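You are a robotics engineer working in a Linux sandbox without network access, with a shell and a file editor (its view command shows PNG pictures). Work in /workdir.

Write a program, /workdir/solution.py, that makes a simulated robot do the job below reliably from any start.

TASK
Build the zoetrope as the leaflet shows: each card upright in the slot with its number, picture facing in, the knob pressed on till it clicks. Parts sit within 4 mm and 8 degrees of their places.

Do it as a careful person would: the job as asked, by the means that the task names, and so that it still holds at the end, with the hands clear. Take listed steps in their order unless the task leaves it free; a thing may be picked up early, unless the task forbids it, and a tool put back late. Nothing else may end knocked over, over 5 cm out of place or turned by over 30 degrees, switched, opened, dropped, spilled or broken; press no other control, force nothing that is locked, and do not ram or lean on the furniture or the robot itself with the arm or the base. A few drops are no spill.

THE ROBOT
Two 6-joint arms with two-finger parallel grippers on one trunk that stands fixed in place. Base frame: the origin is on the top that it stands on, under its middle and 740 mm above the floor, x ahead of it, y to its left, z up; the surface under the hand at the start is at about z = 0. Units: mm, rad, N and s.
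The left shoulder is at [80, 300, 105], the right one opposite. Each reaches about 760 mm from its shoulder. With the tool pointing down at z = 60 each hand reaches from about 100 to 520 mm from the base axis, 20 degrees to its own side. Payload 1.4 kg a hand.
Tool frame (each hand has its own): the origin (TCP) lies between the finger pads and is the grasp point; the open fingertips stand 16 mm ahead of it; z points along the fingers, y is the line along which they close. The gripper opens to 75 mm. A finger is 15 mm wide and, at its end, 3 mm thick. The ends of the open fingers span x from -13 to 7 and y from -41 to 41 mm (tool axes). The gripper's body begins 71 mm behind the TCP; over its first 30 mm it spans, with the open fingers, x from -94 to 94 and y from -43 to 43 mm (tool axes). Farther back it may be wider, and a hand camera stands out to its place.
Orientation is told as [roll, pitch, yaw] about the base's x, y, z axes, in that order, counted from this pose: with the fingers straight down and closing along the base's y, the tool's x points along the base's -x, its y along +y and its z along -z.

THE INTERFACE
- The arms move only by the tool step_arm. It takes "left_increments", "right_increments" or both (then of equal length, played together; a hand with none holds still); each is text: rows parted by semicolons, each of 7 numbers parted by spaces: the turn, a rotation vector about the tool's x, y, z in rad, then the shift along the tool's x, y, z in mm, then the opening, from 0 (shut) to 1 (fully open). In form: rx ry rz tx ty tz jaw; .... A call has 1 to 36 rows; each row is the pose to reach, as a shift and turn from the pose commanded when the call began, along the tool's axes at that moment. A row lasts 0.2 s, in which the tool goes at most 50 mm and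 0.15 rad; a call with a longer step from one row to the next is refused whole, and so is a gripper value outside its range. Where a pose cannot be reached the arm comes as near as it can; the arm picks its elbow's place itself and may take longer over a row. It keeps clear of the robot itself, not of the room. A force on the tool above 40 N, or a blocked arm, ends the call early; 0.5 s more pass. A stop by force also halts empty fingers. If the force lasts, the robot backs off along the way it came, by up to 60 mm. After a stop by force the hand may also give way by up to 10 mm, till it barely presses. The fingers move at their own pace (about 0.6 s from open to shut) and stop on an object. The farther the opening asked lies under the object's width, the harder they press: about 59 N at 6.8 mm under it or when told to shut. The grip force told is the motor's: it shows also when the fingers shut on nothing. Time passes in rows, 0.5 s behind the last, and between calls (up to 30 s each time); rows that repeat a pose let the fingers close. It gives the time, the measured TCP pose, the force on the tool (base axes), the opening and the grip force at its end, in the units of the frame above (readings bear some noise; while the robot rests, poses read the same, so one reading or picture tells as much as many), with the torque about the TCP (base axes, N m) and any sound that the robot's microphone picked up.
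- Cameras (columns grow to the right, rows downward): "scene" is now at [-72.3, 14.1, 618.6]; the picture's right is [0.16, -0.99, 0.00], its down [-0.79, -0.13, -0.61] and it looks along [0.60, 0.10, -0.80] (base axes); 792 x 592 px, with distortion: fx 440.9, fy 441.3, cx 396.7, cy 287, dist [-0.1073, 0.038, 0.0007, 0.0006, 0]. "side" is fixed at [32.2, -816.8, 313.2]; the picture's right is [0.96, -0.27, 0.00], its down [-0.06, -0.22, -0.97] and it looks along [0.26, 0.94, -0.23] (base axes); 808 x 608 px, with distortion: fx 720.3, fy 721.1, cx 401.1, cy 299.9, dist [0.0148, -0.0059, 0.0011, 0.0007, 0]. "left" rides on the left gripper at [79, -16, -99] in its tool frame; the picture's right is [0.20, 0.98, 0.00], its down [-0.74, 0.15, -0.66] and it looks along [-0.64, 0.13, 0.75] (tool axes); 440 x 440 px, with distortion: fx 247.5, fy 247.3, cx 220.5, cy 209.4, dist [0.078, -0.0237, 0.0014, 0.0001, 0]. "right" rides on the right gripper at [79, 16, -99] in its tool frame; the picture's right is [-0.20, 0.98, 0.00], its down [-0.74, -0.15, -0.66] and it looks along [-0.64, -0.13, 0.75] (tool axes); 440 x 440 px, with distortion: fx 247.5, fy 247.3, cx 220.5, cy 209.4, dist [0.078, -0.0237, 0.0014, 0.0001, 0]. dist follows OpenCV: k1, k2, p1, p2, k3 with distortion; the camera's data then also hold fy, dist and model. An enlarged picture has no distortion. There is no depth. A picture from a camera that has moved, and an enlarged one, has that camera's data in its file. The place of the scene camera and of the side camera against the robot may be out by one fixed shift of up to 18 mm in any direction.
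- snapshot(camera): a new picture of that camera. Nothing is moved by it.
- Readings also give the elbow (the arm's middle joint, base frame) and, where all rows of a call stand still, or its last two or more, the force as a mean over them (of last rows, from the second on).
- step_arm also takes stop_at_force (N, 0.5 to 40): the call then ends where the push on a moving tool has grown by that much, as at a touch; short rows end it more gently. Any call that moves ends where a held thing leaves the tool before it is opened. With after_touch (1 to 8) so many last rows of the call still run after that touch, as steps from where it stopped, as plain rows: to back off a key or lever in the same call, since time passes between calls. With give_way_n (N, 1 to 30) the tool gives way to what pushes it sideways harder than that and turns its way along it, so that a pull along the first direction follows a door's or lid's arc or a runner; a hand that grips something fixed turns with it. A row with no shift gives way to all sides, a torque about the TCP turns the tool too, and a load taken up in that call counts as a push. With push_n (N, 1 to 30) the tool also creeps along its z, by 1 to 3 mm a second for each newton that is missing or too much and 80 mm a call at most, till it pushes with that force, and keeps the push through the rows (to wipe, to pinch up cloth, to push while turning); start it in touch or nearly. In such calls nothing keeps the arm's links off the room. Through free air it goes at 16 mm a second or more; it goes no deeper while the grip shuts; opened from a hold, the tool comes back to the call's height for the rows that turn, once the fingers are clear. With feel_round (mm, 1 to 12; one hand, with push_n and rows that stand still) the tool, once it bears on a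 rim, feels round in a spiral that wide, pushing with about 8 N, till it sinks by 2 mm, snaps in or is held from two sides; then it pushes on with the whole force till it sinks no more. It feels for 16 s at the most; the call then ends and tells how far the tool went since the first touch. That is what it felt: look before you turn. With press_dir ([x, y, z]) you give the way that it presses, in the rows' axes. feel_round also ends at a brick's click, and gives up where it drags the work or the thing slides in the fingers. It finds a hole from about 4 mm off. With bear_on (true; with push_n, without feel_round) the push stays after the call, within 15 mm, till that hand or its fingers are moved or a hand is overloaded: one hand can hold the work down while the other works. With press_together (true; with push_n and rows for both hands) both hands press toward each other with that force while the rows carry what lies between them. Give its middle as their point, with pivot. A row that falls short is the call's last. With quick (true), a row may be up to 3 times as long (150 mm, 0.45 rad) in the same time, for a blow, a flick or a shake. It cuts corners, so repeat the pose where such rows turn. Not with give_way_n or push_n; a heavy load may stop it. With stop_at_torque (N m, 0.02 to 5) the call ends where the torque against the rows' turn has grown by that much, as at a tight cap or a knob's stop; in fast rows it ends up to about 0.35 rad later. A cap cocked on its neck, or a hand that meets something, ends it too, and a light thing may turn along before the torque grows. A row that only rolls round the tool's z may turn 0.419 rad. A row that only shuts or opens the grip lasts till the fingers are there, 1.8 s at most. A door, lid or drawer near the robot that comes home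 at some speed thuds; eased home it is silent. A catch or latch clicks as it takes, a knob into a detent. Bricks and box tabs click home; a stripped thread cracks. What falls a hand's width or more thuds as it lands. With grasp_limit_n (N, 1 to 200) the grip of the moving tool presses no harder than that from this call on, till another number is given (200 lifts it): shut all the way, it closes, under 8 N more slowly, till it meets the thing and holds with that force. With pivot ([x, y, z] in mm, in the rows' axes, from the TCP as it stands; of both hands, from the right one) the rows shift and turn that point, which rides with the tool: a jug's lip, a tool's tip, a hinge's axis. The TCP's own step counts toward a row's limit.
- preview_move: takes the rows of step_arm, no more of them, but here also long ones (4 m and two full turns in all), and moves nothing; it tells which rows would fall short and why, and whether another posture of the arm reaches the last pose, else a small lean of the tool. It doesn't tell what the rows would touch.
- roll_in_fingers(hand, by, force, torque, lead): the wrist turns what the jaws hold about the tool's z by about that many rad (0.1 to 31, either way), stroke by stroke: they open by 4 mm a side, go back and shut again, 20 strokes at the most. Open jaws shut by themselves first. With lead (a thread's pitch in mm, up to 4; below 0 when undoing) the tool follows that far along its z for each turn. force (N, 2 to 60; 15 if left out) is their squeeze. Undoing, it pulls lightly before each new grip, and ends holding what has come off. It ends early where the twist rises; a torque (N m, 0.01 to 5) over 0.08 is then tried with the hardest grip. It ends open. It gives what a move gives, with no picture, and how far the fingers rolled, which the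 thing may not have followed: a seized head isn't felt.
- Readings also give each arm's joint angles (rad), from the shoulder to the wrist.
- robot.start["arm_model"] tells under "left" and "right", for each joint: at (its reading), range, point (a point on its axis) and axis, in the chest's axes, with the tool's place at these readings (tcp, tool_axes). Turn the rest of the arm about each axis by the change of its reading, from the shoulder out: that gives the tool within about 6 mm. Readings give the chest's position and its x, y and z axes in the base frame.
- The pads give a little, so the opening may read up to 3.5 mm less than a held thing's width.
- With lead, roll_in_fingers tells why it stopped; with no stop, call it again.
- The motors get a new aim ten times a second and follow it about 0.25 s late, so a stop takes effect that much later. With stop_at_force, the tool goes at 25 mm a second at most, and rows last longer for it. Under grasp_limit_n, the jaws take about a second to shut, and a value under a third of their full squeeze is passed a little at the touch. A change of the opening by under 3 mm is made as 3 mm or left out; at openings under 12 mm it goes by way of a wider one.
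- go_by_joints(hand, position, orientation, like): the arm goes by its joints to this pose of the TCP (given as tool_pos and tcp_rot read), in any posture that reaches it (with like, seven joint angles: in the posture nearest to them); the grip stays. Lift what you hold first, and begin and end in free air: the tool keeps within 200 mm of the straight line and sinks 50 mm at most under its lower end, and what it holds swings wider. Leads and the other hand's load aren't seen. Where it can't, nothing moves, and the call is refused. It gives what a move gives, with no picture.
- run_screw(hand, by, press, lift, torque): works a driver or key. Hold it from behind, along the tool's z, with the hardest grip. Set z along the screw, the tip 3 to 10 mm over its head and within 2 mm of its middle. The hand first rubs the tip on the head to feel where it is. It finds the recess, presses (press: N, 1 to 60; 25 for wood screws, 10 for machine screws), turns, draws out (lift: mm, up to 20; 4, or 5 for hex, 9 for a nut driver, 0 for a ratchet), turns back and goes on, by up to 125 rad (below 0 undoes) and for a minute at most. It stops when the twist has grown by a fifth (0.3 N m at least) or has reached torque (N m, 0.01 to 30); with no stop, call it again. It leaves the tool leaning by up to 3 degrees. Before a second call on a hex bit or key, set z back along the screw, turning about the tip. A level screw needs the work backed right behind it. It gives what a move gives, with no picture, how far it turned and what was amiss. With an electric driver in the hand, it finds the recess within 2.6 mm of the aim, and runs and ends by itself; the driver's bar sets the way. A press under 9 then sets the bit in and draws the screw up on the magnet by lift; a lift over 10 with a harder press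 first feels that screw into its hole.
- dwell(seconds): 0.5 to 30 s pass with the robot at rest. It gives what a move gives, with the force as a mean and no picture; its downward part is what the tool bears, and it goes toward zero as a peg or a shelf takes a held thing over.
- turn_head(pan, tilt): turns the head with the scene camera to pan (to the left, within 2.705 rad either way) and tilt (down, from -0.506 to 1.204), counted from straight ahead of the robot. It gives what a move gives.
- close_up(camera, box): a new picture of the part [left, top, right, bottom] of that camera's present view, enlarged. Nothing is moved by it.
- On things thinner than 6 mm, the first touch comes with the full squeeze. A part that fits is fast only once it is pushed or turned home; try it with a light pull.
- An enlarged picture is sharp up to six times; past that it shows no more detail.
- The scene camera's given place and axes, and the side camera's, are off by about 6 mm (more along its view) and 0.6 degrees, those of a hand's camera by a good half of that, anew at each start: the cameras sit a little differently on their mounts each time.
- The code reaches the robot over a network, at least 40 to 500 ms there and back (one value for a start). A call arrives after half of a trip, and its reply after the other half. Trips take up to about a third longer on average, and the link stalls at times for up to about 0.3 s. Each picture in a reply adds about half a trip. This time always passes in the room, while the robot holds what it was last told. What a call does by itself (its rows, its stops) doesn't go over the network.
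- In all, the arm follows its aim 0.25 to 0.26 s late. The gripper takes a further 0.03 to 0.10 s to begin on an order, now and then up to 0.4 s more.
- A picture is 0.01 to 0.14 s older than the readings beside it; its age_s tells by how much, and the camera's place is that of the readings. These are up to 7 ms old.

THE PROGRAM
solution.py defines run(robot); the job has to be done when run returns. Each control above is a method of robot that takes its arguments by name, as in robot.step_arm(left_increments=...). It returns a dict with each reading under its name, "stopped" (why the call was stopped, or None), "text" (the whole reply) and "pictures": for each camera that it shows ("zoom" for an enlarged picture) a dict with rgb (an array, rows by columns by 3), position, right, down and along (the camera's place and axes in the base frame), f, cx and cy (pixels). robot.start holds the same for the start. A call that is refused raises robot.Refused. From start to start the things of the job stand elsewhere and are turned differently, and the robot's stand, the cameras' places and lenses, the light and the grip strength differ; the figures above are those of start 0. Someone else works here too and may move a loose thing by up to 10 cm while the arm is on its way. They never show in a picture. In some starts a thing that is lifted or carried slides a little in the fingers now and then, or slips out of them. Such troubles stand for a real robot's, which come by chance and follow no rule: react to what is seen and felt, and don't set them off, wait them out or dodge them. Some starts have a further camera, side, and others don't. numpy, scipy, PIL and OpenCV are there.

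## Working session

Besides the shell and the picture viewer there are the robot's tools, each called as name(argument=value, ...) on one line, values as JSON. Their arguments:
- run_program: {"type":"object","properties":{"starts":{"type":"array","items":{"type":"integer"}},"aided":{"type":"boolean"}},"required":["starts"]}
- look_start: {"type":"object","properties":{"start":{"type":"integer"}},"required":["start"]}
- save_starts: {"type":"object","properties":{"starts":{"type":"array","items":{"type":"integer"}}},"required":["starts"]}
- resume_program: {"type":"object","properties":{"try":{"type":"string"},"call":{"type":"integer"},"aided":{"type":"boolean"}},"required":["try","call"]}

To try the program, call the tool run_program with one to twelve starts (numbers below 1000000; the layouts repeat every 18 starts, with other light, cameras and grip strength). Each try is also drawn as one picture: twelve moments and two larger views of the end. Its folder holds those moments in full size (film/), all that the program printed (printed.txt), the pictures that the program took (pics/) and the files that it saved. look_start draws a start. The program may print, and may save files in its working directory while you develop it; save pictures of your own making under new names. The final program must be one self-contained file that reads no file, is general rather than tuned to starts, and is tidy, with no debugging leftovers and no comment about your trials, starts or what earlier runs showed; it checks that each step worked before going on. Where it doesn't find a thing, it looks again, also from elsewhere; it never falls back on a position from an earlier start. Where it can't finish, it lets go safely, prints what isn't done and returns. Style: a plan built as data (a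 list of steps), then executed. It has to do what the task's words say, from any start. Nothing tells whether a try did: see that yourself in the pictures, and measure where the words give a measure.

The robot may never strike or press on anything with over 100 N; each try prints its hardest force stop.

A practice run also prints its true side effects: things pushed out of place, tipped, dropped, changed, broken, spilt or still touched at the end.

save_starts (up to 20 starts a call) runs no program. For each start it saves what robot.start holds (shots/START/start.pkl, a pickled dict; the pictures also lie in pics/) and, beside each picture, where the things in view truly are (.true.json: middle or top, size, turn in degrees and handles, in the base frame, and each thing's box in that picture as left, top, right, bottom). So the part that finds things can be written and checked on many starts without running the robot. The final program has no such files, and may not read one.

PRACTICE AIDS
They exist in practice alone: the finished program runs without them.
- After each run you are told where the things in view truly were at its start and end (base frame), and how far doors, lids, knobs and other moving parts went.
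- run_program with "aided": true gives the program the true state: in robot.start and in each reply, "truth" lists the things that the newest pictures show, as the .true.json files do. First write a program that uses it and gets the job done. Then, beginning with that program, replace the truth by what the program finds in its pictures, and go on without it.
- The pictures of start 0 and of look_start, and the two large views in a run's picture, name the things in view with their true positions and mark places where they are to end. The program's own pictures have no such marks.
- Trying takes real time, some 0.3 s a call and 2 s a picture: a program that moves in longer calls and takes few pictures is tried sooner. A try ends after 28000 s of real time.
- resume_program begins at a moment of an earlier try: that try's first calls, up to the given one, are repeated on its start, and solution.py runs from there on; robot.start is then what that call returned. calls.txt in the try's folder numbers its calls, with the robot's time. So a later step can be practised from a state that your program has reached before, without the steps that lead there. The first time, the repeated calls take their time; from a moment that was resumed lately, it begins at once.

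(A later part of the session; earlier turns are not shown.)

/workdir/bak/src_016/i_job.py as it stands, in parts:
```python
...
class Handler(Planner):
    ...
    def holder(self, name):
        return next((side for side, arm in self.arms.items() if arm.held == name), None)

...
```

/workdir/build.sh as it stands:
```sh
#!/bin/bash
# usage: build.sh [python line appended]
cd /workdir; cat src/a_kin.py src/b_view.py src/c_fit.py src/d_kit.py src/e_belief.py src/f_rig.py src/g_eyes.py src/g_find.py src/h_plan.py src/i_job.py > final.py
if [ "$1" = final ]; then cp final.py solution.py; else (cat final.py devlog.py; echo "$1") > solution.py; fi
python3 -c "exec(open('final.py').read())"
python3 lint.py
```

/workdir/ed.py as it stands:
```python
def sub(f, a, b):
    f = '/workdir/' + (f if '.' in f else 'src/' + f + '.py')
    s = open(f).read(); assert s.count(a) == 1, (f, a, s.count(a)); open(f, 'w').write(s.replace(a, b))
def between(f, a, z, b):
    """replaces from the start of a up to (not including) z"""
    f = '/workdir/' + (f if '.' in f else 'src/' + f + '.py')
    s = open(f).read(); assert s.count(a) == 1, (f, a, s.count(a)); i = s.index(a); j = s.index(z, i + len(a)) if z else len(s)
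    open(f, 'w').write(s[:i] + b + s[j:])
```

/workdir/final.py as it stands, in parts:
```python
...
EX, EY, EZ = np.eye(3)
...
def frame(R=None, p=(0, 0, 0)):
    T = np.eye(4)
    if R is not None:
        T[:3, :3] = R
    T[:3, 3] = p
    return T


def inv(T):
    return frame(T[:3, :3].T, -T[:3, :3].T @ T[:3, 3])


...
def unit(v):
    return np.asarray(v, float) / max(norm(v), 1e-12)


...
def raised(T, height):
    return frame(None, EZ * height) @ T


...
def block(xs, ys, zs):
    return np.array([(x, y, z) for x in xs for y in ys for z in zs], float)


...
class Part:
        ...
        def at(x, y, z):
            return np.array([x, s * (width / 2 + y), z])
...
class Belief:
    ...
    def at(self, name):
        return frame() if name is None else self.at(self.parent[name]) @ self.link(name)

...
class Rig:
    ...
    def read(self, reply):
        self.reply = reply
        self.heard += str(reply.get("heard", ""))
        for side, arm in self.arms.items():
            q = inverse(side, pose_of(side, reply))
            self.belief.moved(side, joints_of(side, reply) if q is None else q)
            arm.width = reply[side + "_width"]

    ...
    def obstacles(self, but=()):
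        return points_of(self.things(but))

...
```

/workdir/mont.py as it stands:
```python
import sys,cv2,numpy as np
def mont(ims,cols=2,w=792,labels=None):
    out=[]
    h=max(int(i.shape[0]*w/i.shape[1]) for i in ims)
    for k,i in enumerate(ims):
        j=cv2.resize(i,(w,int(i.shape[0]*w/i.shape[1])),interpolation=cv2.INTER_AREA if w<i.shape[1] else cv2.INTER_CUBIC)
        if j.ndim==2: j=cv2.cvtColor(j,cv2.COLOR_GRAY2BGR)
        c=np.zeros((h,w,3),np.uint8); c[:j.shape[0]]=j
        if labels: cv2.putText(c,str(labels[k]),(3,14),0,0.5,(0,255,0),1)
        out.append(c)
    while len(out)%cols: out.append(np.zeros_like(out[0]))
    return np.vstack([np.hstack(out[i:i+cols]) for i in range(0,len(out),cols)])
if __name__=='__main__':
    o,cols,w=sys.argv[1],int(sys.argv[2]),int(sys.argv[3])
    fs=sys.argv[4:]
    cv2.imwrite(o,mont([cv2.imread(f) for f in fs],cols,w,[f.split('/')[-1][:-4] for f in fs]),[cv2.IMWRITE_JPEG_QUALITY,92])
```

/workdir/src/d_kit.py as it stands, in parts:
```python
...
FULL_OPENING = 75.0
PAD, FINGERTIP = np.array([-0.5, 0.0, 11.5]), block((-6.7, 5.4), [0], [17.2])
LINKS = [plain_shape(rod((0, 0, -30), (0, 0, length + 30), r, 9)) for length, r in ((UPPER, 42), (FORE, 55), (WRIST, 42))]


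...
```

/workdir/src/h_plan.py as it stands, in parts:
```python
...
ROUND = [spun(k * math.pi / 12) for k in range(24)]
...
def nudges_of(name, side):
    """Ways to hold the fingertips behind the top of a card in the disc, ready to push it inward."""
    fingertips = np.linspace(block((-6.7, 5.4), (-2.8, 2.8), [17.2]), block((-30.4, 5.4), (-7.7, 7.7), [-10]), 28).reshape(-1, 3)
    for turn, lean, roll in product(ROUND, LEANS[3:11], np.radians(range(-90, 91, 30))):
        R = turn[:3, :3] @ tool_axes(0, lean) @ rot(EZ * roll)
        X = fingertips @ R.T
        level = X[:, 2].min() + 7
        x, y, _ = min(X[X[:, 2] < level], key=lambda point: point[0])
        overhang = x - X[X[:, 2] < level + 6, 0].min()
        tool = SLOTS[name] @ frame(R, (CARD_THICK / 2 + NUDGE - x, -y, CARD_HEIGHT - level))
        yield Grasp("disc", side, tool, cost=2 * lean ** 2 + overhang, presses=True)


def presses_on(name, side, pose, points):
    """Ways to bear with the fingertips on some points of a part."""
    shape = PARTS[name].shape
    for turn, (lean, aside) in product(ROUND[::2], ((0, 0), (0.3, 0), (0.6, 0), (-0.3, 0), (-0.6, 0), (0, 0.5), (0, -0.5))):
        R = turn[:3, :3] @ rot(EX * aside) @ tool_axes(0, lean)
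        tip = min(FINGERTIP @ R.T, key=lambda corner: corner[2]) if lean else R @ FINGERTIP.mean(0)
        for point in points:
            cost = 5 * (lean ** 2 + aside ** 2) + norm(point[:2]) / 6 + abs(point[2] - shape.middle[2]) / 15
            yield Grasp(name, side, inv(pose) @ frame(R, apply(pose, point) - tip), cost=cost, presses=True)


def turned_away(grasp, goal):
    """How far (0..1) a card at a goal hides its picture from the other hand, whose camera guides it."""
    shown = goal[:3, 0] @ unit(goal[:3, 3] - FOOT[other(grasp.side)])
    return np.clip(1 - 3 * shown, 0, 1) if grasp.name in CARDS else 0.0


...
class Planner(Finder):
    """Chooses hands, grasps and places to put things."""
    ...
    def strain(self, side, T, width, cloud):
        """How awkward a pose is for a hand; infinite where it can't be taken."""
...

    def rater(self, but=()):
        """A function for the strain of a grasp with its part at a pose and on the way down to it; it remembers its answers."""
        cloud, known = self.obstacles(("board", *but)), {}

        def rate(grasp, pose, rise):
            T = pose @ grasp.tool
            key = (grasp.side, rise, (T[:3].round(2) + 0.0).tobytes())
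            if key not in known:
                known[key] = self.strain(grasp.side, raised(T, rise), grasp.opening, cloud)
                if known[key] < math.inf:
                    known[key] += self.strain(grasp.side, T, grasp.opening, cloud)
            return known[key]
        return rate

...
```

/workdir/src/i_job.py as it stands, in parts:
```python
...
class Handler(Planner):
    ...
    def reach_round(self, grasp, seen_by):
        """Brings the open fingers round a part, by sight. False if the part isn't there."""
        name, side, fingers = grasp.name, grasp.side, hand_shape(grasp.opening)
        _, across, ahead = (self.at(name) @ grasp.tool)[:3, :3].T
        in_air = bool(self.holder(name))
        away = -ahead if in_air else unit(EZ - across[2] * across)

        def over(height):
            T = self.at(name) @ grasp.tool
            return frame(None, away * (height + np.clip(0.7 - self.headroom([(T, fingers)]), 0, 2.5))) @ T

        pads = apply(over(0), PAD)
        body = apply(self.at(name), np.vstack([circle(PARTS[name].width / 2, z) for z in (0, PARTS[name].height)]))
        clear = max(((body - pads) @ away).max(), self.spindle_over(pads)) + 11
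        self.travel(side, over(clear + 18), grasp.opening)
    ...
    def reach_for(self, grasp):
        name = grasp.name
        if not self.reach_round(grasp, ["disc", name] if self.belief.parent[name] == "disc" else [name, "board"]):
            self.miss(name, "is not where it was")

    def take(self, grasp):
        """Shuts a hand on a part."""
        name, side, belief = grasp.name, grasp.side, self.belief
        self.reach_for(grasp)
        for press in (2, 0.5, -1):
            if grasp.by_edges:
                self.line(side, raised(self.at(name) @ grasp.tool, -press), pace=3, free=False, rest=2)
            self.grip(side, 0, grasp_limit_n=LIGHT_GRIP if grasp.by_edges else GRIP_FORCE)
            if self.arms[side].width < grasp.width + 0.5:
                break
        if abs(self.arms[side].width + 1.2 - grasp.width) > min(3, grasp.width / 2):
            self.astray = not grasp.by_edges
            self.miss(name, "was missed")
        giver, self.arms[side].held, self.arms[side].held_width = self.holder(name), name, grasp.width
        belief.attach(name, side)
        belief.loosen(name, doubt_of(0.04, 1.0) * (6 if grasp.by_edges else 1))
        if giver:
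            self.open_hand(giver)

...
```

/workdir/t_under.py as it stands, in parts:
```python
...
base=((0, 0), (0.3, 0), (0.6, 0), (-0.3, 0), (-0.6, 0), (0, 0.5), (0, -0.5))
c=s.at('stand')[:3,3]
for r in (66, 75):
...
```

```bash
cd /workdir && python3 - <<'E'
s=open('t_under.py').read()
s=s.replace("c=s.at('stand')", '''def rater(self, but=()):
    cloud, known = self.obstacles(("board", *but)), {}
    def rate(grasp, pose, rise):
        T = pose @ grasp.tool
        key = (grasp.side, rise, (T[:3].round(2) + 0.0).tobytes())
        if key not in known:
            known[key] = self.strain(grasp.side, frame(None, rise*unit(EZ - T[2,1]*T[:3,1]))@T, grasp.opening, cloud)
            if known[key] < math.inf:
                known[key] += self.strain(grasp.side, T, grasp.opening, cloud)
        return known[key]
    return rate
Planner.rater=rater
c=s.at('stand')''')
open('t_under2.py','w').write(s)
E
python3 t_under2.py | sed 's/np.float64//g'
```

```text
66 0 [(None, 3.7), (None, 4.3)]
66 45 [(None, 4.6), (('left', (15.2), array([46., 46.]), 46, (-0.7)), 1.8)]
66 90 [(None, 5.8), (('left', (9.0), array([ 0., 65.]), 46, (-0.7)), 2.2)]
66 135 [(None, 6.4), (('left', (11.6), array([-32.,  56.]), 46, (-0.7)), 2.3)]
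66 180 [(None, 7.0), (('left', (9.8), array([-65.,  -0.]), 46, (0.7)), 2.5)]
66 225 [(None, 5.7), (('right', (10.6), array([-46., -46.]), 46, (-0.7)), 2.4)]
66 270 [(None, 4.2), (('right', (9.2), array([ 33., -56.]), 46, (0.7)), 2.2)]
66 315 [(None, 3.2), (('right', (11.8), array([ 46., -46.]), 46, (0.7)), 1.8)]
75 0 [(None, 3.3), (None, 4.0)]
75 45 [(('left', (17.4), array([32., 56.]), 29, (-0.5)), 1.7), (('left', (11.1), array([46., 46.]), 46, (-0.7)), 2.0)]
75 90 [(('left', (8.6), array([ 0., 65.]), 29, (-0.5)), 1.5), (('left', (8.3), array([ 0., 65.]), 46, (-0.7)), 2.2)]
75 135 [(('left', (14.0), array([-17.,  63.]), 29, (-0.5)), 1.7), (('left', (10.3), array([-17.,  63.]), 46, (-0.7)), 2.5)]
75 180 [(('left', (8.5), array([-65.,  -0.]), 29, (0.5)), 2.1), (('left', (8.5), array([-65.,  -0.]), 29, (0.5)), 2.6)]
75 225 [(('left', (13.9), array([-56., -32.]), 29, (0.5)), 1.8), (('left', (9.1), array([-56., -32.]), 46, (0.7)), 2.5)]
75 270 [(('right', (9.0), array([ 32., -56.]), 29, (0.5)), 1.4), (('right', (8.8), array([ 32., -56.]), 46, (0.7)), 2.4)]
75 315 [(None, 3.1), (('right', (11.9), array([ 56., -32.]), 46, (0.7)), 1.8)]
```

```bash
cd /workdir && python3 - <<'E'
from ed import sub
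sub('src/h_plan.py', '''    for turn, (lean, aside) in product(ROUND[::2], ((0, 0), (0.3, 0), (0.6, 0), (-0.3, 0), (-0.6, 0), (0, 0.5), (0, -0.5))):
''', '''    slants = [(lean, 0) for lean in (0, 0.3, 0.6, -0.3, -0.6)] + [(0, aside) for aside in (0.5, 0.8, -0.5, -0.8)]
    for turn, (lean, aside) in product(ROUND[::2], slants):
''')
sub('src/h_plan.py', '''def turned_away(grasp, goal):
''', '''def way_out(T):
    """The direction from which a hand comes to a pose: from above, as far as the faces of its fingers allow."""
    return unit(EZ - T[2, 1] * T[:3, 1])


def turned_away(grasp, goal):
''')
sub('src/h_plan.py', '''                known[key] = self.strain(grasp.side, raised(T, rise), grasp.opening, cloud)
''', '''                over = frame(None, rise * (way_out(T) if grasp.presses else EZ)) @ T
                known[key] = self.strain(grasp.side, over, grasp.opening, cloud)
''')
sub('src/i_job.py', '''        _, across, ahead = (self.at(name) @ grasp.tool)[:3, :3].T
        in_air = bool(self.holder(name))
        away = -ahead if in_air else unit(EZ - across[2] * across)
''', '''        in_air, aim = bool(self.holder(name)), self.at(name) @ grasp.tool
        away = -aim[:3, 2] if in_air else way_out(aim)
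''')
E
grep -n "across\|ahead" src/i_job.py
./build.sh "RESUME='/workdir/runs/038_start1818/state_21.pkl'; FIRST=22; DROPS['washer']=0.35"
```

```text
unused: [] lines 2753 longest 152
```

resume_program(try="038_start1818", call=568)

```text
start 1818: the program ran to its end; ended at 1241 s after 280 calls; force stops 0; side effects: none; picture: runs/054_start1818/film.png
truly, at the start (base frame, mm): bearing collar middle [144.0, 96.0, 6.0], turned -127.0 degrees; slotted disc middle [237.0, 359.0, 27.0], turned 148.0 degrees; spacer sleeve middle [509.0, 364.0, 26.0], turned 141.0 degrees; picture card middle [260.0, -105.0, 41.0], turned -90.0 degrees; picture card middle [260.0, -177.0, 41.0], turned -90.0 degrees; picture card middle [260.0, -249.0, 41.0], turned -90.0 degrees; picture card middle [260.0, -321.0, 41.0], turned -90.0 degrees; picture card middle [355.0, -105.0, 41.0], turned -90.0 degrees; picture card middle [355.0, -177.0, 41.0], turned -90.0 degrees; picture card middle [355.0, -249.0, 41.0], turned -90.0 degrees; picture card middle [355.0, -321.0, 41.0], turned -90.0 degrees; picture card middle [450.0, -105.0, 41.0], turned -90.0 degrees; picture card middle [450.0, -177.0, 41.0], turned -90.0 degrees; picture card middle [450.0, -249.0, 41.0], turned -90.0 degrees; picture card middle [450.0, -321.0, 41.0], turned -90.0 degrees; top ring middle [435.0, 220.0, 22.0], turned -90.0 degrees
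truly, at the end (base frame, mm): slotted disc middle [375.0, 11.0, 65.0], turned 149.0 degrees; spacer sleeve middle [376.0, 12.0, 98.0], turned -174.0 degrees; picture card middle [410.0, 70.0, 83.0], turned -30.0 degrees; picture card middle [316.0, -22.0, 83.0], turned 119.0 degrees; picture card middle [434.0, -23.0, 83.0], turned -121.0 degrees; picture card middle [317.0, 47.0, 83.0], turned 59.0 degrees; picture card middle [375.0, -57.0, 83.0], turned 180.0 degrees; picture card middle [342.0, 71.0, 83.0], turned 29.0 degrees; picture card middle [443.0, 11.0, 83.0], turned -91.0 degrees; picture card middle [341.0, -47.0, 83.0], turned 150.0 degrees; picture card middle [409.0, -48.0, 83.0], turned -151.0 degrees; picture card middle [307.0, 12.0, 83.0], turned 89.0 degrees; picture card middle [435.0, 45.0, 83.0], turned -61.0 degrees; picture card middle [376.0, 79.0, 83.0], turned 0.0 degrees; top ring middle [375.0, 12.0, 121.0], turned -91.0 degrees; thrust washer middle [319.0, 42.0, 14.0], turned -151.0 degrees
```

```bash
cd /workdir && grep "FOUND\|PICK\|DRAG\|PRINT\|CLOSER\|PUTDOWN\| grip\|CRASH" runs/054_*/log.txt | cut -c1-220 | head -70
```

```text
568 PICK washer left  cost 5.2 lean 25 at [250.5 142.3  11.9] q [-0.7 -0.3  2.5  0.5  0.1  0.2] to [358.9  32.2 132.7] [-0.7  0.2  1.5  1.  -0.   0. ]
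575  grip left 0 -> 18.7 34.3
578 PRINT put the washer on the spindle: dropped on purpose
579  grip left 13.0 -> 13.0 0.2
585 REFOUND left 0.69 washer [312.2  79.1  14.8] tilt 0 yaw -0
588 CLOSER True washer [312.1  79.1  14.8] tilt 0 yaw 0
588 DRAG washer left cost 11.3 at [1.9 4.5 7.2] by [-32.5  56.3   0. ] tool z [ 0.4 -0.6 -0.7]
597 PRINT put the washer on the spindle: the fingers don't get round the washer that way
598  grip left 13.7 -> 12.6 0.2
599 DRAG washer left cost 18.0 at [-3.5  3.4  7.2] by [-32.5  56.3   0. ] tool z [ 0.4 -0.6 -0.7]
617 REFOUND left 0.69 washer [306.5  71.8  15.2] tilt 0 yaw -0
620 CLOSER True washer [312.6  67.   17.5] tilt 0 yaw 0
620 DRAG washer left cost 28.8 at [-4.1  2.8  7.2] by [ 0. 65.  0.] tool z [ 0.6 -0.4 -0.7]
626 PRINT put the washer on the spindle: the fingers don't get round the washer that way
627  grip left 13.0 -> 12.6 0.1
632 PRINT put the washer on the spindle: the head's camera doesn't see the stand
632 PRINT put the washer on the spindle: the washer lies where no hand can take it
659 REFOUND left 0.72 washer [305.4  68.2  15.8] tilt 0 yaw -0
662 CLOSER True washer [305.1  68.1  15.7] tilt 0 yaw 0
662 DRAG washer left cost 24.9 at [-3.5  3.4  7.2] by [-32.5  56.3   0. ] tool z [ 0.4 -0.6 -0.7]
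680 REFOUND left 0.71 washer [300.7  63.4  16.6] tilt 0 yaw 0
683 CLOSER True washer [315.6  58.9  19.5] tilt 1 yaw -0
684 PRINT put the washer on the spindle: the washer lies where no hand can take it
696 REFOUND scene 0.71 washer [513.6 -25.8  24.2] tilt 66 yaw -26
699 CLOSER False washer [513.5 -26.   24.2] tilt 66 yaw -26
745 REFOUND right 0.70 washer [594.6 349.1   8.3] tilt 25 yaw 60
748 CLOSER False washer [594.2 349.3   8.3] tilt 25 yaw 60
764 REFOUND scene 0.60 washer [512.7 -35.4  20. ] tilt 44 yaw 114
767 CLOSER False washer [512.7 -35.5  20. ] tilt 44 yaw 114
776 PRINT put the washer on the spindle: the washer is nowhere to be seen
790 REFOUND scene 0.67 washer [510.  -26.6  24.1] tilt 66 yaw -28
793 CLOSER False washer [509.9 -26.7  24.2] tilt 66 yaw -28
815 REFOUND left 0.60 washer [330.6  74.9  21.1] tilt 46 yaw -125
818 CLOSER False washer [330.8  74.7  21.1] tilt 45 yaw -124
832 REFOUND left 0.61 washer [ 263.3 -251.    21. ] tilt 88 yaw -5
836 REFOUND right 0.75 washer [ 257.7 -246.5   21.3] tilt 90 yaw -98
837 CLOSER True washer [ 257.7 -246.5   21.3] tilt 90 yaw -98
837 PICK washer right  cost 16.7 lean 90 at [ 253.8 -246.5   21.7] q [ 0.5 -0.1  2.3  0.9 -0.   1.1] to [156.   30.2  11.9] [1.3 0.5 1.6 1.  0.  0. ]
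843 PRINT put the washer on the spindle: the washer is not where it was
844 PRINT Not done: put the washer on the spindle; press the knob on till it clicks; check the finished zoetrope
```

```bash
cd /workdir && cat seg.sh pic.sh; ./seg.sh 054 588 632 | cut -c1-200 | head -120
```

```text
#!/bin/bash
cd /workdir; awk -v a=$2 -v b=$3 '$1>=a && $1<=b' runs/$1/log.txt | grep -v "see+ .* disc\|${X:-zzzz}" | sed 's/ dq \[[^]]*\]//; s/ [0-9.]*s$//; s/  */ /g; s/\[ /[/g; s/ \]/]/g; s/score //; s/step //' | cut -c1-150
#!/bin/bash
cd /workdir; R=$1; C=$2; W=$3; shift 3; python3 mont.py v/m.png $C $W $(for n in "$@"; do f=$(printf "runs/$R/dbg/%03d.jpg" $n); [ -f $f ] && echo $f; done)awk: fatal: cannot open file `runs/054/log.txt' for reading: No such file or directory
```

```bash
cd /workdir && ./seg.sh 054_start1818 588 621 | head -90; ./pic.sh 054_start1818 3 440 590 592 594 596 597 601 603 605 607; ls runs/054_start1818/dbg | head -40 | tr '\n' ' '
```

```text
588 see+ left candidate 0.75/0.72 n 143 sur 0.7 [-3.4 2.1 2.1] [-0. -0.2 -0.]
588 see+ left candidate 0.92/0.88 n 20 sur 26.0 [-0.8 -1.6 -28.1] [12.1 17.6 -6.6]
588 see left washer 0.75/0.72 n 143 sur 0.8 [-2.1 1.2 1.2] [0. -0.2 0.]
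588 CLOSER True washer [312.1 79.1 14.8] tilt 0 yaw 0
588 DRAG washer left cost 11.3 at [1.9 4.5 7.2] by [-32.5 56.3 0.] tool z [0.4 -0.6 -0.7]
589 drive right by [-16.3 -473.3 29.] short [-0.9 -0.7 0.5] F [-0.2, 3.7, -3.3] w 74.9
590 drive left by [79.6 -31.8 -5.9] short [-0.6 0.4 0.3] F [-0.7, -0.4, -3.3] w 0.4
591 see left washer 0.76/0.76 n 127 sur 0.2 [-1.6 0.2 1.] [0.1 0.1 -0.]
591 see left board nothing
592 drive left by [8.4 -18. -19.1] short [3.1 -0.7 0.1] F [-7.5, 8.5, 8.1] w 0.7
593 see left washer 0.72/0.69 n 94 sur 11.2 [-1.1 -4. 0.1] [0.3 0.3 0.1]
593 see left board nothing
594 drive left by [2.4 -4.9 0.] short [4.2 -0.6 0.1] F [-6.7, 11.1, 7.7] w 0.7
595 see left washer 0.15/0.11 n 82 sur 2.1 [-1.4 -0.3 0.9] [-0. -0.1 0.]
595 see+ left washer 0.69/0.61 n 89 sur 0.2 [-1.1 -3.5 0.2] [0.1 0.3 -0.]
595 see left board nothing
596 drive left by [3.3 -4. 0.3] short [4. -0.8 0.4] F [-5.9, 11.4, 11.8] w 0.7
597 see left washer 0.68/0.54 n 88 sur 36.6 [-2.6 -2.1 2.] [0.1 0.9 0.]
597 see+ left washer 0.69/0.60 n 85 sur 0.1 [-0.2 -3.1 -0.1] [0.2 0. -0.]
597 see left board nothing
597 PRINT put the washer on the spindle: the fingers don't get round the washer that way
598 grip left 13.7 -> 12.6 0.2
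599 drive left by [0.1 0.3 35.1] short [8.1 -6.1 11.5] F [-2.3, 0.6, -7.4] w 13.3
599 DRAG washer left cost 18.0 at [-3.5 3.4 7.2] by [-32.5 56.3 0.] tool z [0.4 -0.6 -0.7]
600 drive left by [-5.6 11.5 -6.9] short [0.8 -0.4 1.6] F [2.6, -1.0, -0.5] w 0.0
601 see left washer 0.78/0.78 n 125 sur 0.8 [1.2 -0.6 0.8] [-0.4 -0.2 0.1]
601 see left board nothing
602 drive left by [11.8 -19.3 -17.5] short [-0.3 -0.1 -0.2] F [-0.5, 1.7, 2.1] w 0.0
603 see left washer 0.66/0.60 n 74 sur 6.3 [1.1 -3.4 -0.] [-0.1 0.3 0.2]
603 see+ left washer 0.61/0.55 n 100 sur 0.3 [0.8 -3.3 0.3] [-0.2 0.7 0.]
603 see left board nothing
604 drive left by [0.3 -3.4 0.1] short [1.1 -1.1 -0.] F [-7.5, 10.4, 7.9] w 0.0
605 see left washer 0.69/0.61 n 76 sur 20.1 [-0.5 -1.9 -0.] [0.1 0.3 0.5]
605 see+ left washer 0.68/0.62 n 71 sur 0.1 [-0.2 -2. -0.3] [0.2 0.3 -0.]
605 see left board nothing
606 drive left by [0.7 -2.9 -0.1] short [1.2 -1. 0.] F [-1.2, 8.5, 8.5] w 0.0
607 see left washer 0.69/0.59 n 85 sur 23.8 [-0.7 -1.9 0.1] [0.1 0.3 0.3]
607 see+ left washer 0.68/0.61 n 71 sur 0.1 [-0.3 -2.1 -0.3] [0.2 0.2 0.]
607 see left board nothing
608 drive left by [0.8 -2.7 0.] short [1.1 -1. -0.2] F [0.9, 8.4, 5.8] w 0.0
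609 see left washer 0.73/0.61 n 85 sur 22.8 [-0.3 -2. 0.2] [0.1 0.2 0.4]
609 see+ left washer 0.69/0.63 n 70 sur 0.1 [0.1 -2.1 -0.2] [0. 0.1 0.]
609 see left board nothing
610 drive left by [-30.8 55.4 -5.1] short [0.3 -1.5 1.8] F [2.8, -1.4, -0.9] w 0.0
611 drive left by [-0.1 0.3 45.3] short [0.2 0.5 -1.] F [1.4, 0.0, -0.9] w 0.0
612 see left ring 0.54/0.41 n 288 sur 4.3 [5.1 -2.7 -0.7] [-0.1 0.3 0.6]
612 see left stand 0.68/0.55 n 66 sur 6.5 [1.9 -2.1 -0.2] [-0.4 -0.2 -0.1]
612 see left board 0.36/0.20 n 57 sur 7.6 [-0.4 0.1 -0.4] [0.3 0.7 0.1]
613 see+ left candidate 0.12/0.08 n 127 sur 10.3 [-10.8 -14. -0.3] [0.2 0. -0.]
613 see+ left candidate 0.17/0.13 n 130 sur 17.7 [-7.7 8.6 -21.2] [-10.4 -8.2 5.7]
614 see+ left candidate 0.73/0.69 n 133 sur 0.5 [2.1 -0.7 1.3] [-0.3 -0.4 -0.]
614 see+ left candidate 0.62/0.63 n 127 sur 6.0 [1.9 4. -1.6] [6.5 -28.5 -3.5]
615 see+ left candidate nothing
615 see+ left candidate 0.00/0.00 n 45 sur 9.5 [-9.1 -1.9 -15.] [5.8 9.4 -3.2]
616 see+ left candidate 0.01/0.02 n 22 sur 2.0 [5.4 1. 3.] [-0. 0.1 -0.]
616 see+ left candidate nothing
617 see+ left candidate 0.08/0.08 n 123 sur 9.8 [16.5 4.3 0.2] [0. -0.6 -0.]
617 see+ left candidate 0.34/0.17 n 128 sur 3.9 [-1. 2.6 10.2] [0.5 -10.2 -0.3]
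617 see left washer 0.73/0.69 n 133 sur 0.3 [-1.3 0.7 1.3] [-0.2 -0.3 -0.]
617 REFOUND left 0.69 washer [306.5 71.8 15.2] tilt 0 yaw -0
618 drive left by [-53.8 -6.9 -3.4] short [1. -0.3 -0.5] F [-3.2, 3.9, -2.1] w 74.9
619 see left stand 0.61/0.67 n 26 sur 15.0 [8.2 -3.6 12.3] [-0.6 -0.8 0.]
619 see left board 0.81/0.80 n 112 sur 5.7 [6.5 -0.4 4.8] [0.4 -0.5 -0.4]
620 see+ left candidate 0.75/0.72 n 138 sur 3.9 [3.5 -4.1 5.5] [-0.1 0.3 0.]
620 see+ left candidate 0.75/0.72 n 138 sur 7.4 [-0.1 -9.1 1.4] [0.3 -28.2 -0.2]
620 see left washer 0.75/0.72 n 137 sur 39.0 [3.5 -4.2 5.3] [-0.5 1.1 -0.7]
620 see+ left washer 0.75/0.72 n 139 sur 2.4 [4.5 -4.8 4.6] [-0.1 0.5 -0.]
620 CLOSER True washer [312.6 67. 17.5] tilt 0 yaw 0
620 DRAG washer left cost 28.8 at [-4.1 2.8 7.2] by [0. 65. 0.] tool z [0.6 -0.4 -0.7]
621 drive left by [74.5 -42.5 -11.7] short [0.2 -1. 1.8] F [-2.2, 1.9, -2.6] w 0.0
570.jpg 570.pkl 572.jpg 572.pkl 574.jpg 574.pkl 577.jpg 577.pkl 580.jpg 580.pkl 581.jpg 581.pkl 582.jpg 582.pkl 583.jpg 583.pkl 584.jpg 584.pkl 585.jpg 585.pkl 587.jpg 587.pkl 588.jpg 588.pkl 591.jpg 591.pkl 593.jpg 593.pkl 595.jpg 595.pkl 597.jpg 597.pkl 601.jpg 601.pkl 603.jpg 603.pkl 605.jpg 605.pkl 607.jpg 607.pkl 
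```

```bash
cd /workdir && ./pic.sh 054_start1818 3 440 591 593 597 601 603 609
```

```text
(no output)
```

View /workdir/v/m.png

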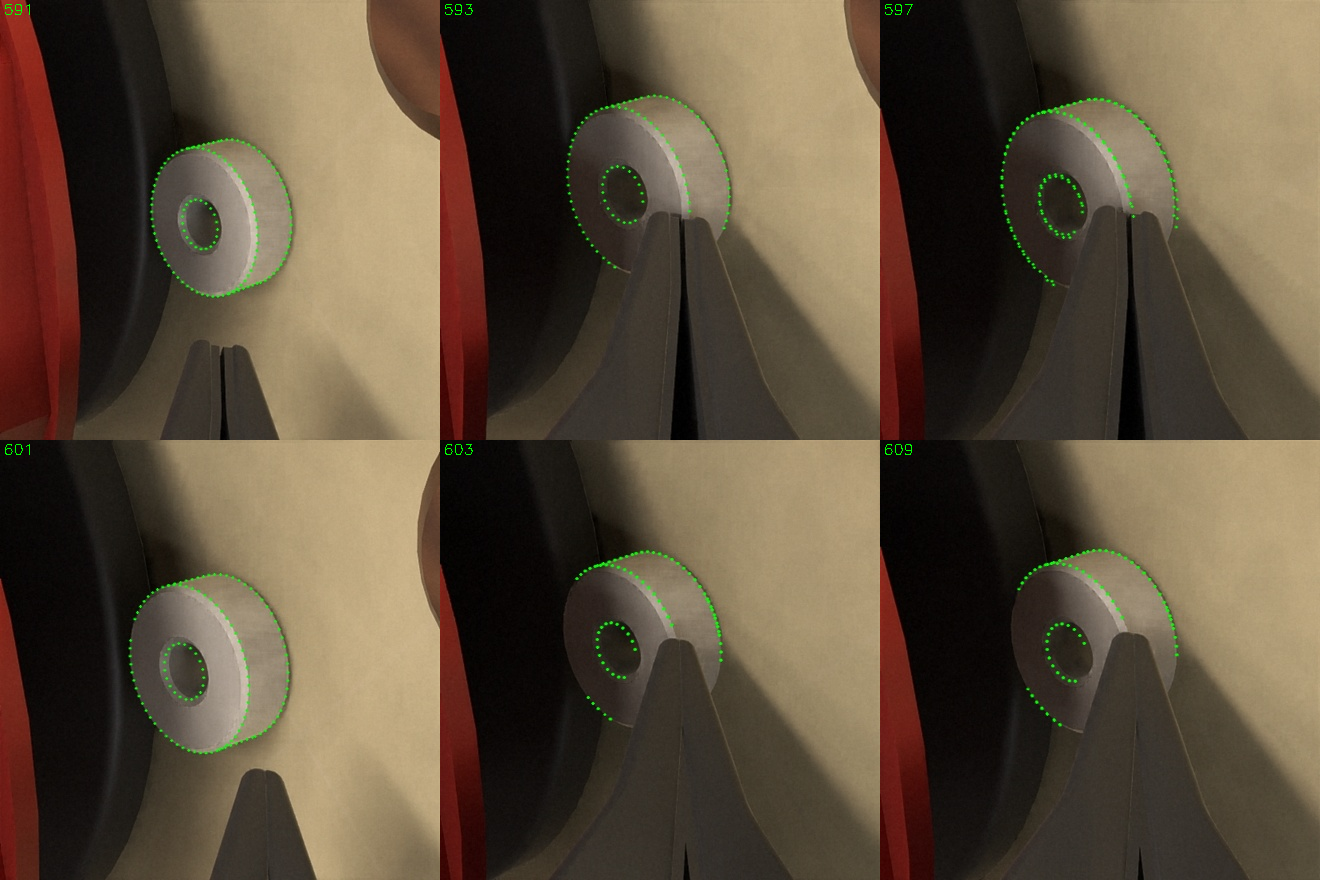

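```bash
cd /workdir && python3 - <<'E'
from ed import sub
sub('src/h_plan.py', '''        tip = min(FINGERTIP @ R.T, key=lambda corner: corner[2]) if lean else R @ FINGERTIP.mean(0)
''', '''        corners = SHUT_TIPS @ R.T
        tip = corners[corners[:, 2] < corners[:, 2].min() + 0.5].mean(0)
''')
sub('src/h_plan.py', '''np.linspace(block((-6.7, 5.4), (-2.8, 2.8), [17.2]), block(''', '''np.linspace(SHUT_TIPS, block(''')
sub('src/d_kit.py', '''block((-6.7, 5.4), [0], [17.2])
''', '''block((-6.7, 5.4), [0], [17.2])
SHUT_TIPS = block((-6.7, 5.4), (-2.8, 2.8), [17.2])
''')
sub('src/i_job.py', '''        self.reach_for(grasp)
        start = raised(self.at(name) @ grasp.tool, -4)
''', '''        self.reach_for(replace(grasp, tool=inv(self.at(name)) @ raised(self.at(name) @ grasp.tool, 3)))
        start = raised(self.at(name) @ grasp.tool, -4)
''')
E
./build.sh "RESUME='/workdir/runs/038_start1818/state_21.pkl'; FIRST=22; DROPS['washer']=0.35"
```

```text
unused: [] lines 2755 longest 152
```

resume_program(try="038_start1818", call=568)

```text
start 1818: the program ran to its end; ended at 806 s after 87 calls; force stops 0; side effects: none; picture: runs/055_start1818/film.png
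truly, at the start (base frame, mm): bearing collar middle [144.0, 96.0, 6.0], turned -127.0 degrees; slotted disc middle [237.0, 359.0, 27.0], turned 148.0 degrees; spacer sleeve middle [509.0, 364.0, 26.0], turned 141.0 degrees; picture card middle [260.0, -105.0, 41.0], turned -90.0 degrees; picture card middle [260.0, -177.0, 41.0], turned -90.0 degrees; picture card middle [260.0, -249.0, 41.0], turned -90.0 degrees; picture card middle [260.0, -321.0, 41.0], turned -90.0 degrees; picture card middle [355.0, -105.0, 41.0], turned -90.0 degrees; picture card middle [355.0, -177.0, 41.0], turned -90.0 degrees; picture card middle [355.0, -249.0, 41.0], turned -90.0 degrees; picture card middle [355.0, -321.0, 41.0], turned -90.0 degrees; picture card middle [450.0, -105.0, 41.0], turned -90.0 degrees; picture card middle [450.0, -177.0, 41.0], turned -90.0 degrees; picture card middle [450.0, -249.0, 41.0], turned -90.0 degrees; picture card middle [450.0, -321.0, 41.0], turned -90.0 degrees; top ring middle [435.0, 220.0, 22.0], turned -90.0 degrees
truly, at the end (base frame, mm): slotted disc middle [360.0, 30.0, 65.0], turned 140.0 degrees; spacer sleeve middle [360.0, 30.0, 98.0], turned 177.0 degrees; picture card middle [404.0, 82.0, 83.0], turned -40.0 degrees; picture card middle [297.0, 6.0, 83.0], turned 110.0 degrees; picture card middle [412.0, -14.0, 83.0], turned -130.0 degrees; picture card middle [308.0, 74.0, 83.0], turned 50.0 degrees; picture card middle [349.0, -37.0, 83.0], turned 170.0 degrees; picture card middle [337.0, 94.0, 83.0], turned 20.0 degrees; picture card middle [427.0, 18.0, 83.0], turned -100.0 degrees; picture card middle [317.0, -22.0, 83.0], turned 140.0 degrees; picture card middle [384.0, -34.0, 83.0], turned -160.0 degrees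; picture card middle [295.0, 41.0, 83.0], turned 80.0 degrees; picture card middle [424.0, 53.0, 83.0], turned -70.0 degrees; picture card middle [372.0, 97.0, 83.0], turned -10.0 degrees; top ring middle [360.0, 30.0, 120.0], turned -100.0 degrees; thrust washer middle [360.0, 30.0, 136.0], turned 173.0 degrees
```

```bash
cd /workdir && grep "FOUND\|PICK\|DRAG\|PRINT\|CLOSER\|PUTDOWN\| grip\|CRASH" runs/055_*/log.txt | cut -c1-220 | head -40; grep -n "DROPS" -B2 -A14 devlog.py | sed -n 1,50p
```

```text
568 PICK washer left  cost 5.2 lean 25 at [250.5 142.3  11.9] q [-0.7 -0.3  2.5  0.5  0.1  0.2] to [358.9  32.2 132.7] [-0.7  0.2  1.5  1.  -0.   0. ]
575  grip left 0 -> 18.7 34.9
578 PRINT put the washer on the spindle: dropped on purpose
579  grip left 13.0 -> 13.0 0.0
582 REFOUND left 0.75 washer [295.   95.3  13.4] tilt 0 yaw -0
582 DRAG washer left cost 6.7 at [ 1.2 -2.3  8.6] by [ 0. 65.  0.] tool z [ 0.2 -0.4 -0.9]
593 REFOUND left 0.77 washer [295.  149.   14.1] tilt 0 yaw 0
593 PICK washer left  cost 6.4 lean 30 at [294.6 149.   10.2] q [-0.5 -0.2  2.5  0.4 -0.1 -0.2] to [358.8  32.2 132.7] [-0.7  0.2  1.6  0.9 -0.2 -0.2]
599  grip left 0 -> 18.7 34.7
614  grip left 31.7 -> 31.7 0.0
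616 PICK knob left  cost 4.9 lean 30 at [253.8  87.3  10.5] q [-0.9 -0.2  2.4  0.4  0.2  0.4] to [358.9  32.3 140.9] [-0.7  0.2  1.5  0.9 -0.   0. ]
621  grip left 0 -> 23.4 34.1
638  grip left 0 -> 23.0 57.5
642  grip left 36.0 -> 36.0 0.1
38-    old(s, side, path, *a, **k)
39-    log(' drive', side, 'by', P(path[-1]) - P(q0), 'short', P(path[-1]) - P(s.belief.joints[side]), 'dq', (path[-1] - s.belief.joints[side]) * 1000, 'F', s.reply[side + '_ft_force'], 'w', s.arms[side].width, '%.1fs' % (time.time() - t))
40:DROPS = {}
41-@wrapm(Rig, 'travel')
42-def _(old, s, side, T, *a, **k):
43-    arm = s.arms[side]
44:    if arm.held not in DROPS: return old(s, side, T, *a, **k)
45:    share = DROPS.pop(arm.held); send = s.send
46-    def dropping(hand, poses, **o):
47-        if hand != side: return send(hand, poses, **o)
48-        k0 = max(1, min(30, int(share * (len(poses) - 4)))); log('DROPPING', arm.held, k0, len(poses)); count = [0]
49-        def row(T):
50-            count[0] += 1; arm.jaw = arm.width + 8 if k0 < count[0] <= k0 + 2 else 0; return Arm.row(arm, T)
51-        arm.row = row
52-        try: send(side, poses[:k0 + 3] + [poses[:k0 + 3][-1]] * 3, **o)
53-        finally: del arm.row; arm.jaw = 0
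54-        raise Trouble('dropped on purpose')
55-    s.send = dropping
56-    try: old(s, side, T, *a, **k)
57-    finally: del s.send
58-@wrapm(Finder, 'look_closer')
59-def _(old, s, name):
```

```bash
cd /workdir && ./build.sh "RESUME='/workdir/runs/038_start1818/state_21.pkl'; FIRST=22; LAST=22; DROPS['washer']=0.39"
```

```text
unused: [] lines 2755 longest 152
```

resume_program(try="038_start1818", call=568)

```text
start 1818: the program ran to its end; ended at 766 s after 48 calls; force stops 0; side effects: none; picture: runs/056_start1818/film.png
truly, at the start (base frame, mm): bearing collar middle [144.0, 96.0, 6.0], turned -127.0 degrees; slotted disc middle [237.0, 359.0, 27.0], turned 148.0 degrees; spacer sleeve middle [509.0, 364.0, 26.0], turned 141.0 degrees; picture card middle [260.0, -105.0, 41.0], turned -90.0 degrees; picture card middle [260.0, -177.0, 41.0], turned -90.0 degrees; picture card middle [260.0, -249.0, 41.0], turned -90.0 degrees; picture card middle [260.0, -321.0, 41.0], turned -90.0 degrees; picture card middle [355.0, -105.0, 41.0], turned -90.0 degrees; picture card middle [355.0, -177.0, 41.0], turned -90.0 degrees; picture card middle [355.0, -249.0, 41.0], turned -90.0 degrees; picture card middle [355.0, -321.0, 41.0], turned -90.0 degrees; picture card middle [450.0, -105.0, 41.0], turned -90.0 degrees; picture card middle [450.0, -177.0, 41.0], turned -90.0 degrees; picture card middle [450.0, -249.0, 41.0], turned -90.0 degrees; picture card middle [450.0, -321.0, 41.0], turned -90.0 degrees; top ring middle [435.0, 220.0, 22.0], turned -90.0 degrees
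truly, at the end (base frame, mm): slotted disc middle [360.0, 30.0, 65.0], turned 140.0 degrees; spacer sleeve middle [360.0, 30.0, 98.0], turned 177.0 degrees; picture card middle [404.0, 82.0, 83.0], turned -40.0 degrees; picture card middle [297.0, 6.0, 83.0], turned 110.0 degrees; picture card middle [412.0, -14.0, 83.0], turned -130.0 degrees; picture card middle [308.0, 74.0, 83.0], turned 50.0 degrees; picture card middle [349.0, -37.0, 83.0], turned 170.0 degrees; picture card middle [337.0, 94.0, 83.0], turned 20.0 degrees; picture card middle [427.0, 18.0, 83.0], turned -100.0 degrees; picture card middle [317.0, -22.0, 83.0], turned 140.0 degrees; picture card middle [384.0, -34.0, 83.0], turned -160.0 degrees; picture card middle [295.0, 41.0, 83.0], turned 80.0 degrees; picture card middle [424.0, 53.0, 83.0], turned -70.0 degrees; picture card middle [372.0, 97.0, 83.0], turned -10.0 degrees; top ring middle [360.0, 30.0, 120.0], turned -100.0 degrees; thrust washer middle [360.0, 30.0, 136.0], turned -152.0 degrees
```

```bash
cd /workdir && grep "FOUND\|PICK\|DRAG\|PRINT\|CLOSER\|PUTDOWN\| grip\|CRASH" runs/056_*/log.txt | cut -c1-220 | head -40
```

```text
568 PICK washer left  cost 5.2 lean 25 at [250.5 142.3  11.9] q [-0.7 -0.3  2.5  0.5  0.1  0.2] to [358.9  32.2 132.7] [-0.7  0.2  1.5  1.  -0.   0. ]
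575  grip left 0 -> 18.7 34.4
578 PRINT put the washer on the spindle: dropped on purpose
579  grip left 13.0 -> 13.0 0.0
581 REFOUND left 0.76 washer [289.  101.9  13.2] tilt 0 yaw -0
581 DRAG washer left cost 6.4 at [ 1.2 -2.3  8.6] by [ 0. 65.  0.] tool z [ 0.2 -0.4 -0.9]
590 REFOUND left 0.75 washer [287.7 156.2  14.2] tilt 0 yaw -0
590 PICK washer left  cost 6.3 lean 25 at [287.4 156.2  10.3] q [-0.5 -0.2  2.4  0.5 -0.2 -0.4] to [358.8  32.2 132.7] [-0.7  0.2  1.5  1.   0.1  0.3]
596  grip left 0 -> 18.7 35.3
609  grip left 31.7 -> 31.7 0.0
```

```bash
cd /workdir && ./build.sh "RESUME='/workdir/runs/038_start1818/state_21.pkl'; FIRST=22; LAST=22; DROPS['washer']=0.47"
```

```text
unused: [] lines 2755 longest 152
```

resume_program(try="038_start1818", call=568)

```text
start 1818: the program ran to its end; ended at 815 s after 58 calls; force stops 0; side effects: none; picture: runs/057_start1818/film.png
truly, at the start (base frame, mm): bearing collar middle [144.0, 96.0, 6.0], turned -127.0 degrees; slotted disc middle [237.0, 359.0, 27.0], turned 148.0 degrees; spacer sleeve middle [509.0, 364.0, 26.0], turned 141.0 degrees; picture card middle [260.0, -105.0, 41.0], turned -90.0 degrees; picture card middle [260.0, -177.0, 41.0], turned -90.0 degrees; picture card middle [260.0, -249.0, 41.0], turned -90.0 degrees; picture card middle [260.0, -321.0, 41.0], turned -90.0 degrees; picture card middle [355.0, -105.0, 41.0], turned -90.0 degrees; picture card middle [355.0, -177.0, 41.0], turned -90.0 degrees; picture card middle [355.0, -249.0, 41.0], turned -90.0 degrees; picture card middle [355.0, -321.0, 41.0], turned -90.0 degrees; picture card middle [450.0, -105.0, 41.0], turned -90.0 degrees; picture card middle [450.0, -177.0, 41.0], turned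 -90.0 degrees; picture card middle [450.0, -249.0, 41.0], turned -90.0 degrees; picture card middle [450.0, -321.0, 41.0], turned -90.0 degrees; top ring middle [435.0, 220.0, 22.0], turned -90.0 degrees
truly, at the end (base frame, mm): slotted disc middle [360.0, 30.0, 65.0], turned 140.0 degrees; spacer sleeve middle [360.0, 30.0, 98.0], turned 177.0 degrees; picture card middle [404.0, 82.0, 83.0], turned -40.0 degrees; picture card middle [297.0, 6.0, 83.0], turned 110.0 degrees; picture card middle [412.0, -14.0, 83.0], turned -130.0 degrees; picture card middle [308.0, 74.0, 83.0], turned 50.0 degrees; picture card middle [349.0, -37.0, 83.0], turned 170.0 degrees; picture card middle [337.0, 94.0, 83.0], turned 20.0 degrees; picture card middle [427.0, 18.0, 83.0], turned -100.0 degrees; picture card middle [317.0, -22.0, 83.0], turned 140.0 degrees; picture card middle [384.0, -34.0, 83.0], turned -160.0 degrees; picture card middle [295.0, 41.0, 83.0], turned 80.0 degrees; picture card middle [424.0, 53.0, 83.0], turned -70.0 degrees; picture card middle [372.0, 97.0, 83.0], turned -10.0 degrees; top ring middle [360.0, 30.0, 120.0], turned -100.0 degrees; thrust washer middle [360.0, 30.0, 136.0], turned -140.0 degrees
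```

```bash
cd /workdir && grep "FOUND\|PICK\|DRAG\|PRINT\|CLOSER\|PUTDOWN\| grip\|CRASH" runs/057_*/log.txt | cut -c1-220 | head -40
```

```text
568 PICK washer left  cost 5.2 lean 25 at [250.5 142.3  11.9] q [-0.7 -0.3  2.5  0.5  0.1  0.2] to [358.9  32.2 132.7] [-0.7  0.2  1.5  1.  -0.   0. ]
573  grip left 0 -> 18.7 34.2
576 PRINT put the washer on the spindle: dropped on purpose
577  grip left 13.0 -> 13.0 0.1
579 REFOUND left 0.91 washer [301.5  87.7  14.9] tilt 0 yaw 0
579 DRAG washer left cost 9.2 at [-0.7  2.4  8.6] by [-16.8  62.8   0. ] tool z [ 0.2 -0.4 -0.9]
589 REFOUND left 0.74 washer [298.3  99.1  13.3] tilt 0 yaw -0
592 CLOSER True washer [297.6  99.5  14.5] tilt 0 yaw 0
592 DRAG washer left cost 9.7 at [ 2.1 -1.4  8.6] by [ 0. 65.  0.] tool z [ 0.4 -0.2 -0.9]
600 REFOUND left 0.79 washer [307.6 152.3  14.6] tilt 0 yaw -0
600 PICK washer left  cost 6.1 lean 30 at [307.2 152.3  10.7] q [-0.4 -0.1  2.4  0.4 -0.3 -0.5] to [358.8  32.2 132.7] [-0.7  0.1  1.6  0.8 -0.   0. ]
606  grip left 0 -> 18.7 34.9
619  grip left 31.7 -> 31.7 0.1
```

```bash
cd /workdir && ./build.sh "RESUME='/workdir/runs/038_start1818/state_21.pkl'; FIRST=22; LAST=22; DROPS['washer']=0.33"
```

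```text
unused: [] lines 2755 longest 152
```

resume_program(try="038_start1818", call=568)

```text
start 1818: the program ran to its end; ended at 721 s after 54 calls; force stops 0; side effects: none; picture: runs/058_start1818/film.png
truly, at the start (base frame, mm): bearing collar middle [144.0, 96.0, 6.0], turned -127.0 degrees; slotted disc middle [237.0, 359.0, 27.0], turned 148.0 degrees; spacer sleeve middle [509.0, 364.0, 26.0], turned 141.0 degrees; picture card middle [260.0, -105.0, 41.0], turned -90.0 degrees; picture card middle [260.0, -177.0, 41.0], turned -90.0 degrees; picture card middle [260.0, -249.0, 41.0], turned -90.0 degrees; picture card middle [260.0, -321.0, 41.0], turned -90.0 degrees; picture card middle [355.0, -105.0, 41.0], turned -90.0 degrees; picture card middle [355.0, -177.0, 41.0], turned -90.0 degrees; picture card middle [355.0, -249.0, 41.0], turned -90.0 degrees; picture card middle [355.0, -321.0, 41.0], turned -90.0 degrees; picture card middle [450.0, -105.0, 41.0], turned -90.0 degrees; picture card middle [450.0, -177.0, 41.0], turned -90.0 degrees; picture card middle [450.0, -249.0, 41.0], turned -90.0 degrees; picture card middle [450.0, -321.0, 41.0], turned -90.0 degrees; top ring middle [435.0, 220.0, 22.0], turned -90.0 degrees
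truly, at the end (base frame, mm): slotted disc middle [360.0, 30.0, 65.0], turned 140.0 degrees; spacer sleeve middle [360.0, 30.0, 98.0], turned 177.0 degrees; picture card middle [404.0, 82.0, 83.0], turned -40.0 degrees; picture card middle [297.0, 6.0, 83.0], turned 110.0 degrees; picture card middle [412.0, -14.0, 83.0], turned -130.0 degrees; picture card middle [308.0, 74.0, 83.0], turned 50.0 degrees; picture card middle [349.0, -37.0, 83.0], turned 170.0 degrees; picture card middle [337.0, 94.0, 83.0], turned 20.0 degrees; picture card middle [427.0, 18.0, 83.0], turned -100.0 degrees; picture card middle [317.0, -22.0, 83.0], turned 140.0 degrees; picture card middle [384.0, -34.0, 83.0], turned -160.0 degrees; picture card middle [295.0, 41.0, 83.0], turned 80.0 degrees; picture card middle [424.0, 53.0, 83.0], turned -70.0 degrees; picture card middle [372.0, 97.0, 83.0], turned -10.0 degrees; top ring middle [360.0, 30.0, 120.0], turned -100.0 degrees; thrust washer middle [360.0, 30.0, 136.0], turned -90.0 degrees
```

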